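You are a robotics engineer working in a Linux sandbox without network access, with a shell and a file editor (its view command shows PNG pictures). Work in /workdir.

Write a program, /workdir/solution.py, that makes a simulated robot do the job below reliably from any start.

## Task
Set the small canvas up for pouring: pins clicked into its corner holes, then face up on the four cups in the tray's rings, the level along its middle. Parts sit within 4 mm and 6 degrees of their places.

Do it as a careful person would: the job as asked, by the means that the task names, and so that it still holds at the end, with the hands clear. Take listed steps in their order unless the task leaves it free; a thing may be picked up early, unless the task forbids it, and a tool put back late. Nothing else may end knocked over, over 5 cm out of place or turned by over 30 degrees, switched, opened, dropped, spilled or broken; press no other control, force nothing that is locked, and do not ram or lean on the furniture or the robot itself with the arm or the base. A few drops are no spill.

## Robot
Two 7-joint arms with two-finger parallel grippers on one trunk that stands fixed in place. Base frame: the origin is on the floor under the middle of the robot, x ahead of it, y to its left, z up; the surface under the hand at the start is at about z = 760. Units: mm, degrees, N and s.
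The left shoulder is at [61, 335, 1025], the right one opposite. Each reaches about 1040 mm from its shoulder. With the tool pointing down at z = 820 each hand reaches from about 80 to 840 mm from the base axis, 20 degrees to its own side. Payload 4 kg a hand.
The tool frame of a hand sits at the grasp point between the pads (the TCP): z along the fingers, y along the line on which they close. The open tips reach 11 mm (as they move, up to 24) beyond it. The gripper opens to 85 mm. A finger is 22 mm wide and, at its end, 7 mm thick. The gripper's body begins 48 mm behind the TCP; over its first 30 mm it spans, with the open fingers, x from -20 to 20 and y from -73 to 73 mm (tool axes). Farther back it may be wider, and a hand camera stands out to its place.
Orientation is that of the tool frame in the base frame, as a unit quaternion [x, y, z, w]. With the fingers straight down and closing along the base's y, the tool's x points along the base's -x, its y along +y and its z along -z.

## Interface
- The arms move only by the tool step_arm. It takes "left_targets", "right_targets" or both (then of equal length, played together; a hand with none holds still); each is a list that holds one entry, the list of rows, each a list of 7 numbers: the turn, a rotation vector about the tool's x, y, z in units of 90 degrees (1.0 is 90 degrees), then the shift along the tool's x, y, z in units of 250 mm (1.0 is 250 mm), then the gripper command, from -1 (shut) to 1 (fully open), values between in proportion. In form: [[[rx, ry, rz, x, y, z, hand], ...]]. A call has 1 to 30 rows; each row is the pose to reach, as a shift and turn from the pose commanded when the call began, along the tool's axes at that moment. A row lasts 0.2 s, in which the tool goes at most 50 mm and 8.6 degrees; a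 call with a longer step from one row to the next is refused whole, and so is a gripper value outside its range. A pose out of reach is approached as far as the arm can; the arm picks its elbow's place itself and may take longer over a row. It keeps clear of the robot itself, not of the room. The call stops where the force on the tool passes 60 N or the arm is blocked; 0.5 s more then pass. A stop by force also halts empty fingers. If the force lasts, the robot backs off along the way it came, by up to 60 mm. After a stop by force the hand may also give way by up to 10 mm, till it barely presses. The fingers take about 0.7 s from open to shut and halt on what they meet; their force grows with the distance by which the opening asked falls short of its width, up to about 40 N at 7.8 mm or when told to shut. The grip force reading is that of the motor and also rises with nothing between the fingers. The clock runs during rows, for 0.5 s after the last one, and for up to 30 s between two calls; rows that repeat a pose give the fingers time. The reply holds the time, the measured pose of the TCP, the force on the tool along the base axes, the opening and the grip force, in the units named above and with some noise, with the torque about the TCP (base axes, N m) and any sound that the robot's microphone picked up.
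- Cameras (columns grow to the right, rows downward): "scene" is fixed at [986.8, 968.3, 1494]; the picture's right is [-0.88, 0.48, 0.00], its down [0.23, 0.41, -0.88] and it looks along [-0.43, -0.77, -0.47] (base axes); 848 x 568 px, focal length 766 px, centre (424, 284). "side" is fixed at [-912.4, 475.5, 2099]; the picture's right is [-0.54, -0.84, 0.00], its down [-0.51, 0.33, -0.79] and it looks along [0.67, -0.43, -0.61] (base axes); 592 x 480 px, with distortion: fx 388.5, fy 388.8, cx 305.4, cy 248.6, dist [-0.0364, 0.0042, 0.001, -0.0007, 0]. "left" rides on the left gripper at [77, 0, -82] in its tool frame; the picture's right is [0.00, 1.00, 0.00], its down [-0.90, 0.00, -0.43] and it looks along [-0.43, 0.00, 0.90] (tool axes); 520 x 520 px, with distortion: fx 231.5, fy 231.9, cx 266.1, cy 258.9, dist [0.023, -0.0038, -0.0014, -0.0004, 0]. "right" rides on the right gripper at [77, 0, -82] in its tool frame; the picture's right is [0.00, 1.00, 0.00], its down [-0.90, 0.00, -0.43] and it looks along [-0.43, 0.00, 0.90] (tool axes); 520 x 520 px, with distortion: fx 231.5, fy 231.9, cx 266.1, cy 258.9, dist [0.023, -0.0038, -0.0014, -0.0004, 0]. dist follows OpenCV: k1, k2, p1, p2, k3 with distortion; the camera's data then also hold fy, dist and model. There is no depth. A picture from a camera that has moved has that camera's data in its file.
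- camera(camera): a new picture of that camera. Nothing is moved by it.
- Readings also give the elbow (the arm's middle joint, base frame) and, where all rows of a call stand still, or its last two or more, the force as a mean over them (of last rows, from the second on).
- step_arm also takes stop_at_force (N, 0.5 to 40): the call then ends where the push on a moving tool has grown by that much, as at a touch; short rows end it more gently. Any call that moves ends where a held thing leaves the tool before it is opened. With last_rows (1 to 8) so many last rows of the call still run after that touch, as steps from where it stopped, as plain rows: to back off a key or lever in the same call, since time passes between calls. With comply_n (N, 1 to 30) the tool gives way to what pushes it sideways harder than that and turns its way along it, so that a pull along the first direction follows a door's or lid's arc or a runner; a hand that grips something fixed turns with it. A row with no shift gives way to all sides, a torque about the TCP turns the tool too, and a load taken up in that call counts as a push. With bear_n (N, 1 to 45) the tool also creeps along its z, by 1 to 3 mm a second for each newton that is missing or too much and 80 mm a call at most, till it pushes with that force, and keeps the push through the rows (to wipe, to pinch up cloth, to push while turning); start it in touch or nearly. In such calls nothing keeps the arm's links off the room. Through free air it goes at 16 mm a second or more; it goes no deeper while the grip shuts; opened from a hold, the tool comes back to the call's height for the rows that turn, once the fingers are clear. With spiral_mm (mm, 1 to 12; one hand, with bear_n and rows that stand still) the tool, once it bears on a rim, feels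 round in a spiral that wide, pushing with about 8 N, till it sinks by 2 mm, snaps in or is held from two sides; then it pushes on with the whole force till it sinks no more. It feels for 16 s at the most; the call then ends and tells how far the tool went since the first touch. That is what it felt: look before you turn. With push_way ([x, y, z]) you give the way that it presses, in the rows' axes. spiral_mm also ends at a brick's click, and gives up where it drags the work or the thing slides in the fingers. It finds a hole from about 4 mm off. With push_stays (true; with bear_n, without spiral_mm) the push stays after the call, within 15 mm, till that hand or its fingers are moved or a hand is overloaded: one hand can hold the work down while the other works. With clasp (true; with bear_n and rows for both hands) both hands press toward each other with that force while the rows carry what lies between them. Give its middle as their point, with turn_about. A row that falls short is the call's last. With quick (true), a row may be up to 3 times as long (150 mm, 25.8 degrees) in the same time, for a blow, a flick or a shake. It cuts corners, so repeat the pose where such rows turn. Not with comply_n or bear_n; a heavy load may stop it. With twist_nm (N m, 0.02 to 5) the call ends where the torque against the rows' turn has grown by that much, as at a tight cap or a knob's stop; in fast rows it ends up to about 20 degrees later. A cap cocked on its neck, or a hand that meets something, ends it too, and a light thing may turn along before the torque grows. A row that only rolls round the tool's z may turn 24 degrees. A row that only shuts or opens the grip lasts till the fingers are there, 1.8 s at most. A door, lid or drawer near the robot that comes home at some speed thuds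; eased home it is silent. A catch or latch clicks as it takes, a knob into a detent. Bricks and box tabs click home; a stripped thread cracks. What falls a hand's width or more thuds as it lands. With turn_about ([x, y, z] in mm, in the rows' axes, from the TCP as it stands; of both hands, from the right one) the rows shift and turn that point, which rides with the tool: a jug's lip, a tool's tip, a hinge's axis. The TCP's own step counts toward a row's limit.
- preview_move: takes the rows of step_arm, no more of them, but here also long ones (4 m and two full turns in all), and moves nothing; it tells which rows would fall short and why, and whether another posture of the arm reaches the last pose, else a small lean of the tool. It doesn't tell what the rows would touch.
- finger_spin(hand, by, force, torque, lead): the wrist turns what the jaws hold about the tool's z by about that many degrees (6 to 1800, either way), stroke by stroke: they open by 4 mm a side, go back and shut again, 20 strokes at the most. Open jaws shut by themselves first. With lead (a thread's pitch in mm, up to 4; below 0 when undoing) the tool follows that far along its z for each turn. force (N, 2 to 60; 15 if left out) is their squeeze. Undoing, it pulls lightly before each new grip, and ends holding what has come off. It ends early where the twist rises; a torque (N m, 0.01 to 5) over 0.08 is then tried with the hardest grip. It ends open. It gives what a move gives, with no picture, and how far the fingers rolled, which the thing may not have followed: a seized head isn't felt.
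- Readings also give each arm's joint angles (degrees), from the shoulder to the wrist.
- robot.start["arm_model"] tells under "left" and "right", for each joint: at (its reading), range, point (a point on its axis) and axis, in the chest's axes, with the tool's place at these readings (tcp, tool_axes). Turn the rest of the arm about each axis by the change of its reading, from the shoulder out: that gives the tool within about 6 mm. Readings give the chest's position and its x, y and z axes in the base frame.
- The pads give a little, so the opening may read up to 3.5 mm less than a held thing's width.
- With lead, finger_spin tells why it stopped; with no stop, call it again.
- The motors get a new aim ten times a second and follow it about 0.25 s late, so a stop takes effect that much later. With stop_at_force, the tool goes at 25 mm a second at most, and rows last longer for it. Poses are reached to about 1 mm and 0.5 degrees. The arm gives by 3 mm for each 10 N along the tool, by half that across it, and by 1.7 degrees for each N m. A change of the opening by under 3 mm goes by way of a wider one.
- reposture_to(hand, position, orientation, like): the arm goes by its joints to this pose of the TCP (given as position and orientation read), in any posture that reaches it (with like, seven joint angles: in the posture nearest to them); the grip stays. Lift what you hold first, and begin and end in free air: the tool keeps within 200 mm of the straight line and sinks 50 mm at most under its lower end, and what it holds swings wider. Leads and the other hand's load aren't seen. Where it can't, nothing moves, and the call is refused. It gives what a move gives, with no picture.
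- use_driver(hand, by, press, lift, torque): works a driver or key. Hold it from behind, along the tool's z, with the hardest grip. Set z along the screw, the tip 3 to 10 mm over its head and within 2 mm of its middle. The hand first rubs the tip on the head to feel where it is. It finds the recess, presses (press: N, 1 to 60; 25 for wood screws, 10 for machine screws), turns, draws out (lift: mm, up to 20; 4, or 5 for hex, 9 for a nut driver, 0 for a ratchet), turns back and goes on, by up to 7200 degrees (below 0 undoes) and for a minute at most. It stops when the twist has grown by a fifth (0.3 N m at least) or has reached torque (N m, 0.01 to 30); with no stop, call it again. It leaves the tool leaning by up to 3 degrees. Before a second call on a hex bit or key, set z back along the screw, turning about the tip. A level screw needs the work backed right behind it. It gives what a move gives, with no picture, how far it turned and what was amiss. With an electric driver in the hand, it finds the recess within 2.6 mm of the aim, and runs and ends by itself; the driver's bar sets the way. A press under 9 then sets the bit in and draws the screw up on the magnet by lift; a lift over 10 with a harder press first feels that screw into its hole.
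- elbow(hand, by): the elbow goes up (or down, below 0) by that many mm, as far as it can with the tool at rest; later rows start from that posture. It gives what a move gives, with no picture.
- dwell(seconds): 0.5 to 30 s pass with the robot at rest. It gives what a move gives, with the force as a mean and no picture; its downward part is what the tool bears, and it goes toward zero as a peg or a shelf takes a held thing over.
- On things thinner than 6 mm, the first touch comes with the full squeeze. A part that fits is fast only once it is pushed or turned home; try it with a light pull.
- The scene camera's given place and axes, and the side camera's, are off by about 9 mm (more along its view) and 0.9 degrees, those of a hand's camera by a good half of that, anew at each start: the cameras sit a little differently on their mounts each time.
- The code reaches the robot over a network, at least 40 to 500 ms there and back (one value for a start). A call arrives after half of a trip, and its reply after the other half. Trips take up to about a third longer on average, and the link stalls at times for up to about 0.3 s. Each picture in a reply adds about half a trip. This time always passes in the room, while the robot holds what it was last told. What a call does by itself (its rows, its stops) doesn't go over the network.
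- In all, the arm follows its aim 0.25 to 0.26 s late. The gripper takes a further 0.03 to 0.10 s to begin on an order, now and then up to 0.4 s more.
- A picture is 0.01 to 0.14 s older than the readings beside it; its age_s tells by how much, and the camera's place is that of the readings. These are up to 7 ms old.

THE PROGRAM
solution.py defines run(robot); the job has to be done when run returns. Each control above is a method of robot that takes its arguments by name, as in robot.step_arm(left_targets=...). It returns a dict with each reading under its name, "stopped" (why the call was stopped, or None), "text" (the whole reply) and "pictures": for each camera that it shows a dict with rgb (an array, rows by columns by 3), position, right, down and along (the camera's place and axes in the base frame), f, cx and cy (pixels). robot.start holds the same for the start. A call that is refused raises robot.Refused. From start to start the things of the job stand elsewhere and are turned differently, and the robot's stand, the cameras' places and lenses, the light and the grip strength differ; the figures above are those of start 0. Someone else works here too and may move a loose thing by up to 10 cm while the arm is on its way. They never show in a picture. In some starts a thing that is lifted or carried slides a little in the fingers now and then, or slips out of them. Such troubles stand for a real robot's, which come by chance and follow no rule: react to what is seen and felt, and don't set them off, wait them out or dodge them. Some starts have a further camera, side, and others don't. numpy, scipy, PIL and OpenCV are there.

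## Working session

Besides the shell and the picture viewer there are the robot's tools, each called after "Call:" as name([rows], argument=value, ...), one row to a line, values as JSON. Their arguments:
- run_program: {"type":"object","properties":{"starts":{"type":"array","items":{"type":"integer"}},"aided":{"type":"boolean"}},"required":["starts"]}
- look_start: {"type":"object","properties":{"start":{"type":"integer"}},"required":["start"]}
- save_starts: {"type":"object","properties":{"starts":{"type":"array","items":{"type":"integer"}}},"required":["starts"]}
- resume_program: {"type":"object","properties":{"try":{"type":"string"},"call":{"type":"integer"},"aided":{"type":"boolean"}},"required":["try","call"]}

Start 0 reads:
t: 0.0
left_position: [449.8, 95.1, 1054.0]
left_orientation: [0.0, 1.0, 0.0, 0.0]
left_ft_force: [-0.2, 0.2, 0.4]
left_wrist_torque: [0.02, -0.03, -0.03]
left_gripper_width: 85.3
left_grasp_force: 0.0
left_joint angles: [14.9, 22.2, -24.2, 79.4, 9.0, 80.3, 141.0]
left_elbow: [211.4, 293.1, 1416.5]
right_position: [479.5, -403.9, 1009.3]
right_orientation: [0.0, 1.0, 0.001, 0.0]
right_ft_force: [-0.2, 0.2, -0.3]
right_wrist_torque: [-0.03, -0.01, -0.05]
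right_gripper_width: 85.1
right_grasp_force: 0.0
right_joint angles: [24.8, 22.3, 50.0, 93.0, -17.8, 73.1, -151.7]
right_elbow: [212.8, -268.3, 1413.4]
chest position: [-0.1, 0.1, 1024.6]
chest axes: [[1.0, -0.0002, 0.0], [0.0002, 1.0, 0.0], [0.0, 0.0, 1.0]]
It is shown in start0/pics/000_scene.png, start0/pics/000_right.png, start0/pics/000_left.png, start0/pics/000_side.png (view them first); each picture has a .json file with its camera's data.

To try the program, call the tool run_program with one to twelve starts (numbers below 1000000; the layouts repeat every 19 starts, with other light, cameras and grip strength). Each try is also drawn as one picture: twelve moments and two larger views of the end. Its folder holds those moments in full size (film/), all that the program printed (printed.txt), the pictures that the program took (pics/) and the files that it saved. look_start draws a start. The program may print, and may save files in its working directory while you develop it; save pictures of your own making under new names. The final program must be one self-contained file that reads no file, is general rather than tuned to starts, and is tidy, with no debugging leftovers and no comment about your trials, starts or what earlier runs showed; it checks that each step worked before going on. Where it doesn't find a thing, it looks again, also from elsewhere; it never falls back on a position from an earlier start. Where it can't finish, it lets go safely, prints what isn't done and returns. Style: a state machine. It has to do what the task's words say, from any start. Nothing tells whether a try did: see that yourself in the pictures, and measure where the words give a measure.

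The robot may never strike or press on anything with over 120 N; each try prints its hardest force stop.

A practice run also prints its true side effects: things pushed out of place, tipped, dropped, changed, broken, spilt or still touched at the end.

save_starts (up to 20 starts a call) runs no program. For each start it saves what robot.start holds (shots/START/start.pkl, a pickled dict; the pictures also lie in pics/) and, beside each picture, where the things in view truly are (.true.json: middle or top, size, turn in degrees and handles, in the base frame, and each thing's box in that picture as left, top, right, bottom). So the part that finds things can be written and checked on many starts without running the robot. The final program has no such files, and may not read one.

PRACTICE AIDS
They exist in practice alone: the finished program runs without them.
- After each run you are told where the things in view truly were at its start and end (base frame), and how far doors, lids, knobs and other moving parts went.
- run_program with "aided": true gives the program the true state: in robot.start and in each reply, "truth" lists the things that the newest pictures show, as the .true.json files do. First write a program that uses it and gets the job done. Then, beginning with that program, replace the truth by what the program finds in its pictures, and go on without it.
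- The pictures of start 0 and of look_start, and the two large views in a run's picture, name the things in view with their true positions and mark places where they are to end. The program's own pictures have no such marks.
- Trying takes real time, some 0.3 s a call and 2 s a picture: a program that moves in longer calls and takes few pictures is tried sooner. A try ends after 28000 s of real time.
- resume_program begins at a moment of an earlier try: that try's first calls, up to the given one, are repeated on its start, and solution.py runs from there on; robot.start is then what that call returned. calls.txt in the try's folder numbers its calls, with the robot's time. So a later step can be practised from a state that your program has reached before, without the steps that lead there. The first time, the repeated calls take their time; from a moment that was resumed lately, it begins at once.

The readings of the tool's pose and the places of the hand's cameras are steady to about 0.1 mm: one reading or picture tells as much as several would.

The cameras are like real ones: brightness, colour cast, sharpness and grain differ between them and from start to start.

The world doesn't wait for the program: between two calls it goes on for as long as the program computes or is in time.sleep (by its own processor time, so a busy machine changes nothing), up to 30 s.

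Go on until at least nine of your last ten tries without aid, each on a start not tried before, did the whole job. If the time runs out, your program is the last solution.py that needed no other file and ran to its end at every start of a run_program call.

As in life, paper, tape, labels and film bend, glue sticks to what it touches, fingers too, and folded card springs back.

```bash
cd /workdir; ls -laR . | head -60; for f in start0/pics/*.json; do echo $f; cat $f; echo; done; nproc; python3 --version
```

```text
.:
total 16
drwxr-xr-x  4 agent agent 4096 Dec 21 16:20 .
drwxr-xr-x 22 root  root  4096 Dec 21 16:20 ..
drwxr-xr-x  2 agent agent 4096 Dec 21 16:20 pics
drwxr-xr-x  3 agent agent 4096 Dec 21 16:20 start0

./pics:
total 8
drwxr-xr-x 2 agent agent 4096 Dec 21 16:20 .
drwxr-xr-x 4 agent agent 4096 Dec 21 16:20 ..

./start0:
total 12
drwxr-xr-x 3 agent agent 4096 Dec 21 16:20 .
drwxr-xr-x 4 agent agent 4096 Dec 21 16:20 ..
drwxr-xr-x 2 agent agent 4096 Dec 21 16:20 pics

./start0/pics:
total 1720
drwxr-xr-x 2 agent agent   4096 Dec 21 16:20 .
drwxr-xr-x 3 agent agent   4096 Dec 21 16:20 ..
-rw-r--r-- 1 agent agent    272 Jan  1  1970 000_left.json
-rw-r--r-- 1 agent agent 375218 Jan  1  1970 000_left.png
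-rw-r--r-- 1 agent agent    273 Jan  1  1970 000_right.json
-rw-r--r-- 1 agent agent 322483 Jan  1  1970 000_right.png
-rw-r--r-- 1 agent agent    196 Jan  1  1970 000_scene.json
-rw-r--r-- 1 agent agent 643446 Jan  1  1970 000_scene.png
-rw-r--r-- 1 agent agent    273 Jan  1  1970 000_side.json
-rw-r--r-- 1 agent agent 388021 Jan  1  1970 000_side.png
start0/pics/000_left.json
{"position": [373.0, 94.5, 1134.2], "right": [0.0003, 1.0, -0.0005], "down": [0.9026, -0.0001, 0.4305], "along": [0.4305, -0.0006, -0.9026], "f": 231.5, "cx": 266.1, "cy": 258.9, "fy": 231.9, "dist": [0.023, -0.0038, -0.0014, -0.0004, 0], "model": "radial", "age_s": 0.02}
start0/pics/000_right.json
{"position": [402.4, -403.3, 1090.2], "right": [0.0003, 1.0, 0.0025], "down": [0.9024, -0.0014, 0.4307], "along": [0.4307, 0.0021, -0.9024], "f": 231.5, "cx": 266.1, "cy": 258.9, "fy": 231.9, "dist": [0.023, -0.0038, -0.0014, -0.0004, 0], "model": "radial", "age_s": 0.035}
start0/pics/000_scene.json
{"position": [986.8, 968.3, 1494.0], "right": [-0.8754, 0.4834, 0.0], "down": [0.2273, 0.4115, -0.8826], "along": [-0.4267, -0.7726, -0.4701], "f": 766.0, "cx": 424.0, "cy": 284.0, "age_s": 0.026}
start0/pics/000_side.json
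{"position": [-912.4, 475.5, 2099.0], "right": [-0.536, -0.8442, 0.0], "down": [-0.514, 0.3264, -0.7932], "along": [0.6697, -0.4252, -0.6089], "f": 388.5, "cx": 305.4, "cy": 248.6, "fy": 388.8, "dist": [-0.0364, 0.0042, 0.001, -0.0007, 0], "model": "radial", "age_s": 0.04}
2
Python 3.13.15
```

View /workdir/start0/pics/000_scene.png

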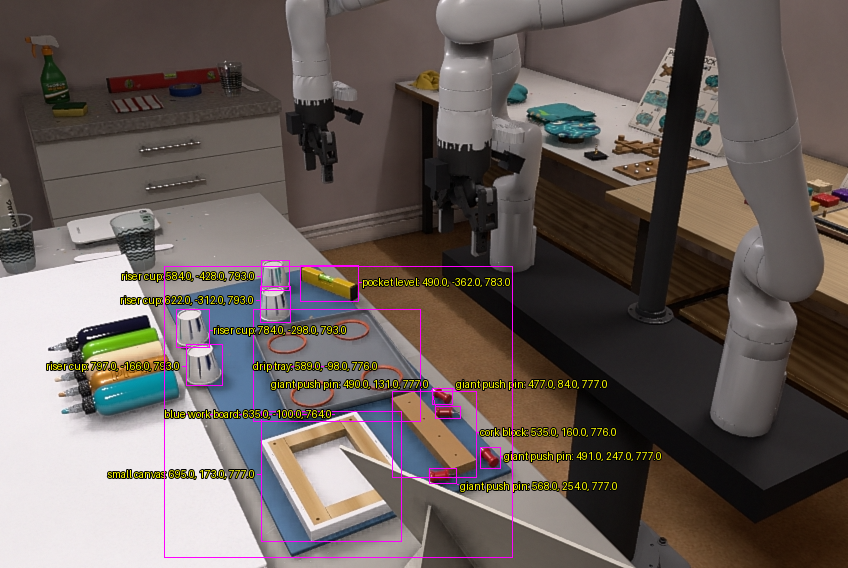

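View /workdir/start0/pics/000_right.png

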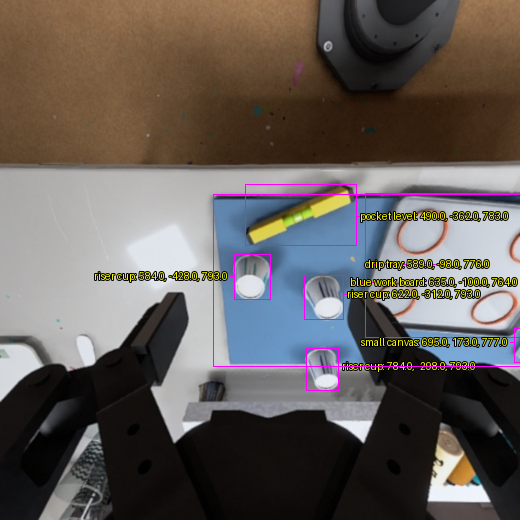

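View /workdir/start0/pics/000_left.png

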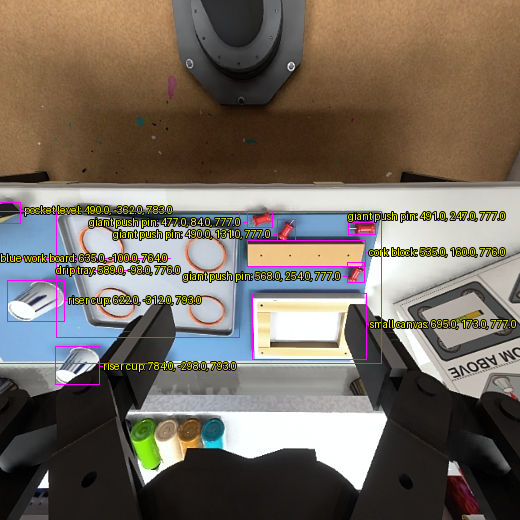

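View /workdir/start0/pics/000_side.png

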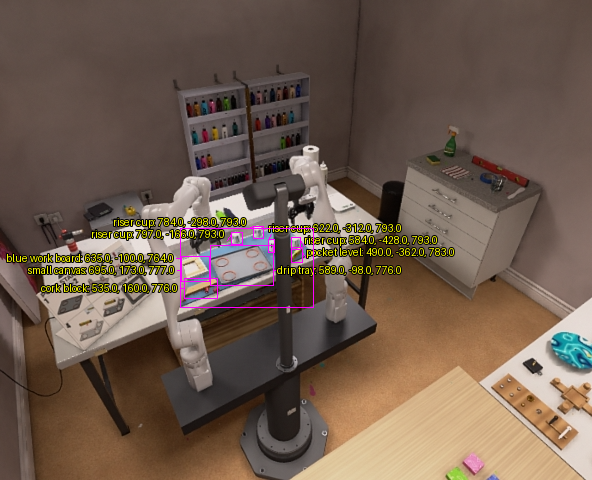

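Call:
save_starts(starts=[0,1,2,3,4,5,6,7,8,9,10,11,12,13,14,15,16,17,18])

```text
shots/0: start.pkl, pics/000_scene.true.json, pics/000_right.true.json, pics/000_left.true.json, pics/000_side.true.json
shots/1: start.pkl, pics/000_scene.true.json, pics/000_right.true.json, pics/000_left.true.json, pics/000_side.true.json
shots/2: start.pkl, pics/000_scene.true.json, pics/000_right.true.json, pics/000_left.true.json, pics/000_side.true.json
shots/3: start.pkl, pics/000_scene.true.json, pics/000_right.true.json, pics/000_left.true.json, pics/000_side.true.json
shots/4: start.pkl, pics/000_scene.true.json, pics/000_right.true.json, pics/000_left.true.json, pics/000_side.true.json
shots/5: start.pkl, pics/000_scene.true.json, pics/000_right.true.json, pics/000_left.true.json, pics/000_side.true.json
shots/6: start.pkl, pics/000_scene.true.json, pics/000_right.true.json, pics/000_left.true.json, pics/000_side.true.json
shots/7: start.pkl, pics/000_scene.true.json, pics/000_right.true.json, pics/000_left.true.json, pics/000_side.true.json
shots/8: start.pkl, pics/000_scene.true.json, pics/000_right.true.json, pics/000_left.true.json, pics/000_side.true.json
shots/9: start.pkl, pics/000_scene.true.json, pics/000_right.true.json, pics/000_left.true.json, pics/000_side.true.json
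shots/10: start.pkl, pics/000_scene.true.json, pics/000_right.true.json, pics/000_left.true.json, pics/000_side.true.json
shots/11: start.pkl, pics/000_scene.true.json, pics/000_right.true.json, pics/000_left.true.json, pics/000_side.true.json
shots/12: start.pkl, pics/000_scene.true.json, pics/000_right.true.json, pics/000_left.true.json, pics/000_side.true.json
shots/13: start.pkl, pics/000_scene.true.json, pics/000_right.true.json, pics/000_left.true.json, pics/000_side.true.json
shots/14: start.pkl, pics/000_scene.true.json, pics/000_right.true.json, pics/000_left.true.json, pics/000_side.true.json
shots/15: start.pkl, pics/000_scene.true.json, pics/000_right.true.json, pics/000_left.true.json, pics/000_side.true.json
shots/16: start.pkl, pics/000_scene.true.json, pics/000_right.true.json, pics/000_left.true.json, pics/000_side.true.json
shots/17: start.pkl, pics/000_scene.true.json, pics/000_right.true.json, pics/000_left.true.json, pics/000_side.true.json
shots/18: start.pkl, pics/000_scene.true.json, pics/000_right.true.json, pics/000_left.true.json, pics/000_side.true.json
```

```bash
cd /workdir; ls shots/0 shots/0/pics; cat shots/0/pics/000_scene.true.json; echo; python3 -c "
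import pickle
d=pickle.load(open('shots/0/start.pkl','rb'))
for k,v in d.items():
    if k=='pictures':
        for c,p in v.items(): print(c,{a:(b.shape if hasattr(b,'shape') and a=='rgb' else b) for a,b in p.items()})
    else: print(repr(k),':',v)
"
```

```text
shots/0:
pics
start.pkl

shots/0/pics:
000_left.json
000_left.png
000_left.true.json
000_right.json
000_right.png
000_right.true.json
000_scene.json
000_scene.png
000_scene.true.json
000_side.json
000_side.png
000_side.true.json
{"time_s": 0.0, "things": [{"name": "drip tray", "centre": [589.0, -98.0, 776.0], "size": [280.0, 225.0, 16.0], "yaw": 84.0, "tilt": 0, "foot_top_z": [768.0, 784.0], "box": [253, 309, 420, 421]}, {"name": "riser cup", "centre": [622.0, -312.0, 793.0], "size": [58.0, 58.0, 51.0], "yaw": -63.0, "tilt": 0, "foot_top_z": [768.0, 819.0], "box": [260, 286, 290, 322]}, {"name": "riser cup", "centre": [584.0, -428.0, 793.0], "size": [58.0, 58.0, 51.0], "yaw": 99.0, "tilt": 0, "foot_top_z": [768.0, 819.0], "box": [261, 260, 289, 290]}, {"name": "riser cup", "centre": [797.0, -166.0, 793.0], "size": [58.0, 58.0, 51.0], "yaw": -78.0, "tilt": 0, "foot_top_z": [768.0, 819.0], "box": [186, 344, 222, 385]}, {"name": "riser cup", "centre": [784.0, -298.0, 793.0], "size": [58.0, 58.0, 51.0], "yaw": -71.0, "tilt": 0, "foot_top_z": [768.0, 819.0], "box": [176, 309, 209, 347]}, {"name": "small canvas", "centre": [695.0, 173.0, 777.0], "size": [203.0, 152.0, 18.0], "yaw": -90.0, "tilt": 0, "foot_top_z": [768.0, 786.0], "box": [261, 411, 401, 541]}, {"name": "pocket level", "centre": [490.0, -362.0, 783.0], "size": [150.0, 18.0, 30.0], "yaw": 114.0, "tilt": 0, "foot_top_z": [768.0, 798.0], "box": [300, 265, 358, 301]}, {"name": "giant push pin", "centre": [477.0, 84.0, 777.0], "size": [18.0, 18.0, 38.0], "yaw":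 -164.0, "tilt": 91, "foot_top_z": [767.0, 786.0], "box": [432, 388, 452, 404]}, {"name": "giant push pin", "centre": [490.0, 131.0, 777.0], "size": [18.0, 18.0, 38.0], "yaw": 60.0, "tilt": 91, "foot_top_z": [767.0, 786.0], "box": [435, 406, 460, 418]}, {"name": "giant push pin", "centre": [568.0, 254.0, 777.0], "size": [18.0, 18.0, 38.0], "yaw": 70.0, "tilt": 91, "foot_top_z": [767.0, 786.0], "box": [429, 468, 456, 483]}, {"name": "giant push pin", "centre": [491.0, 247.0, 777.0], "size": [18.0, 18.0, 38.0], "yaw": -179.0, "tilt": 91, "foot_top_z": [767.0, 786.0], "box": [480, 447, 500, 468]}, {"name": "cork block", "centre": [535.0, 160.0, 776.0], "size": [190.0, 40.0, 16.0], "yaw": -90.0, "tilt": 0, "foot_top_z": [768.0, 784.0], "box": [392, 391, 476, 477]}, {"name": "blue work board", "centre": [635.0, -100.0, 764.0], "size": [760.0, 330.0, 8.0], "yaw": -90.0, "tilt": 0, "foot_top_z": [760.0, 768.0], "box": [164, 266, 512, 557]}]}
'stopped' : None
'text' : t: 0.0
left_position: [449.8, 95.1, 1054.0]
left_orientation: [0.0, 1.0, 0.0, 0.0]
left_ft_force: [-0.2, 0.2, 0.4]
left_wrist_torque: [0.02, -0.03, -0.03]
left_gripper_width: 85.3
left_grasp_force: 0.0
left_joint angles: [14.9, 22.2, -24.2, 79.4, 9.0, 80.3, 141.0]
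left_elbow: [211.4, 293.1, 1416.5]
right_position: [479.5, -403.9, 1009.3]
right_orientation: [0.0, 1.0, 0.001, 0.0]
right_ft_force: [-0.2, 0.2, -0.3]
right_wrist_torque: [-0.03, -0.01, -0.05]
right_gripper_width: 85.1
right_grasp_force: 0.0
right_joint angles: [24.8, 22.3, 50.0, 93.0, -17.8, 73.1, -151.7]
right_elbow: [212.8, -268.3, 1413.4]
chest position: [-0.1, 0.1, 1024.6]
chest axes: [[1.0, -0.0002, 0.0], [0.0002, 1.0, 0.0], [0.0, 0.0, 1.0]]
't' : 0.0
'left_position' : [449.8, 95.1, 1054.0]
'left_orientation' : [0.0, 1.0, 0.0, 0.0]
'left_ft_force' : [-0.2, 0.2, 0.4]
'left_wrist_torque' : [0.02, -0.03, -0.03]
'left_gripper_width' : 85.3
'left_grasp_force' : 0.0
'left_joint angles' : [14.9, 22.2, -24.2, 79.4, 9.0, 80.3, 141.0]
'left_elbow' : [211.4, 293.1, 1416.5]
'right_position' : [479.5, -403.9, 1009.3]
'right_orientation' : [0.0, 1.0, 0.001, 0.0]
'right_ft_force' : [-0.2, 0.2, -0.3]
'right_wrist_torque' : [-0.03, -0.01, -0.05]
'right_gripper_width' : 85.1
'right_grasp_force' : 0.0
'right_joint angles' : [24.8, 22.3, 50.0, 93.0, -17.8, 73.1, -151.7]
'right_elbow' : [212.8, -268.3, 1413.4]
'chest position' : [-0.1, 0.1, 1024.6]
'chest axes' : [[1.0, -0.0002, 0.0], [0.0002, 1.0, 0.0], [0.0, 0.0, 1.0]]
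scene {'position': array([ 986.8,  968.3, 1494. ]), 'right': array([-0.8754,  0.4834,  0.    ]), 'down': array([ 0.2273,  0.4115, -0.8826]), 'along': array([-0.4267, -0.7726, -0.4701]), 'f': 766.0, 'cx': 424.0, 'cy': 284.0, 'age_s': 0.026, 'rgb': (568, 848, 3)}
right {'position': array([ 402.4, -403.3, 1090.2]), 'right': array([3.0e-04, 1.0e+00, 2.5e-03]), 'down': array([ 0.9024, -0.0014,  0.4307]), 'along': array([ 0.4307,  0.0021, -0.9024]), 'f': 231.5, 'cx': 266.1, 'cy': 258.9, 'fy': 231.9, 'dist': array([ 0.023 , -0.0038, -0.0014, -0.0004,  0.    ]), 'model': 'radial', 'age_s': 0.035, 'rgb': (520, 520, 3)}
left {'position': array([ 373. ,   94.5, 1134.2]), 'right': array([ 3.e-04,  1.e+00, -5.e-04]), 'down': array([ 9.026e-01, -1.000e-04,  4.305e-01]), 'along': array([ 4.305e-01, -6.000e-04, -9.026e-01]), 'f': 231.5, 'cx': 266.1, 'cy': 258.9, 'fy': 231.9, 'dist': array([ 0.023 , -0.0038, -0.0014, -0.0004,  0.    ]), 'model': 'radial', 'age_s': 0.02, 'rgb': (520, 520, 3)}
side {'position': array([-912.4,  475.5, 2099. ]), 'right': array([-0.536 , -0.8442,  0.    ]), 'down': array([-0.514 ,  0.3264, -0.7932]), 'along': array([ 0.6697, -0.4252, -0.6089]), 'f': 388.5, 'cx': 305.4, 'cy': 248.6, 'fy': 388.8, 'dist': array([-0.0364,  0.0042,  0.001 , -0.0007,  0.    ]), 'model': 'radial', 'age_s': 0.04, 'rgb': (480, 592, 3)}
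'arm_model' : {'left': {'at': [14.88, 22.22, -24.18, 79.37, 9.04, 80.31, 141.03], 'range': [[-175.0, 175.0], [-126.0, 126.0], [-175.0, 175.0], [2.0, 145.0], [-175.0, 175.0], [-117.0, 117.0], [-175.0, 175.0]], 'point': [[60.0, 330.0, -128.4], [61.4, 335.2, 0.0], [139.9, 320.9, 194.8], [213.0, 295.5, 390.5], [368.9, 161.2, 356.4], [449.9, 95.4, 338.6], [449.8, 95.2, 171.1]], 'axis': [[0.0, 0.0, -1.0], [0.2568, 0.9665, 0.0], [0.3655, -0.0971, 0.9257], [0.6008, 0.7843, -0.1549], [0.7662, -0.6202, -0.1683], [0.6291, 0.7773, -0.0001], [0.0, -0.0001, -1.0]], 'slides': [False, False, False, False, False, False, False], 'tcp': [449.8, 95.2, 29.1], 'tool_axes': [[-1.0, 0.0003, 0.0], [0.0003, 1.0, -0.0001], [0.0, -0.0001, -1.0]]}, 'right': {'at': [24.81, 22.28, 49.96, 92.99, -17.8, 73.09, -151.75], 'range': [[-175.0, 175.0], [-126.0, 126.0], [-175.0, 175.0], [2.0, 145.0], [-175.0, 175.0], [-117.0, 117.0], [-175.0, 175.0]], 'point': [[60.0, -330.0, -128.4], [62.3, -334.9, 0.0], [137.3, -307.2, 194.7], [212.1, -268.1, 387.5], [390.1, -356.8, 324.8], [479.4, -404.6, 293.9], [479.5, -404.1, 126.4]], 'axis': [[0.0, 0.0, 1.0], [-0.4197, 0.9077, 0.0], [-0.3442, -0.1591, -0.9253], [0.373, 0.8813, -0.2903], [-0.8425, 0.4527, 0.2918], [0.474, 0.8805, 0.0023], [-0.0001, -0.0025, 1.0]], 'slides': [False, False, False, False, False, False, False], 'tcp': [479.6, -403.7, -15.6], 'tool_axes': [[-1.0, 0.0006, -0.0001], [0.0006, 1.0, 0.0025], [0.0001, 0.0025, -1.0]]}}
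```

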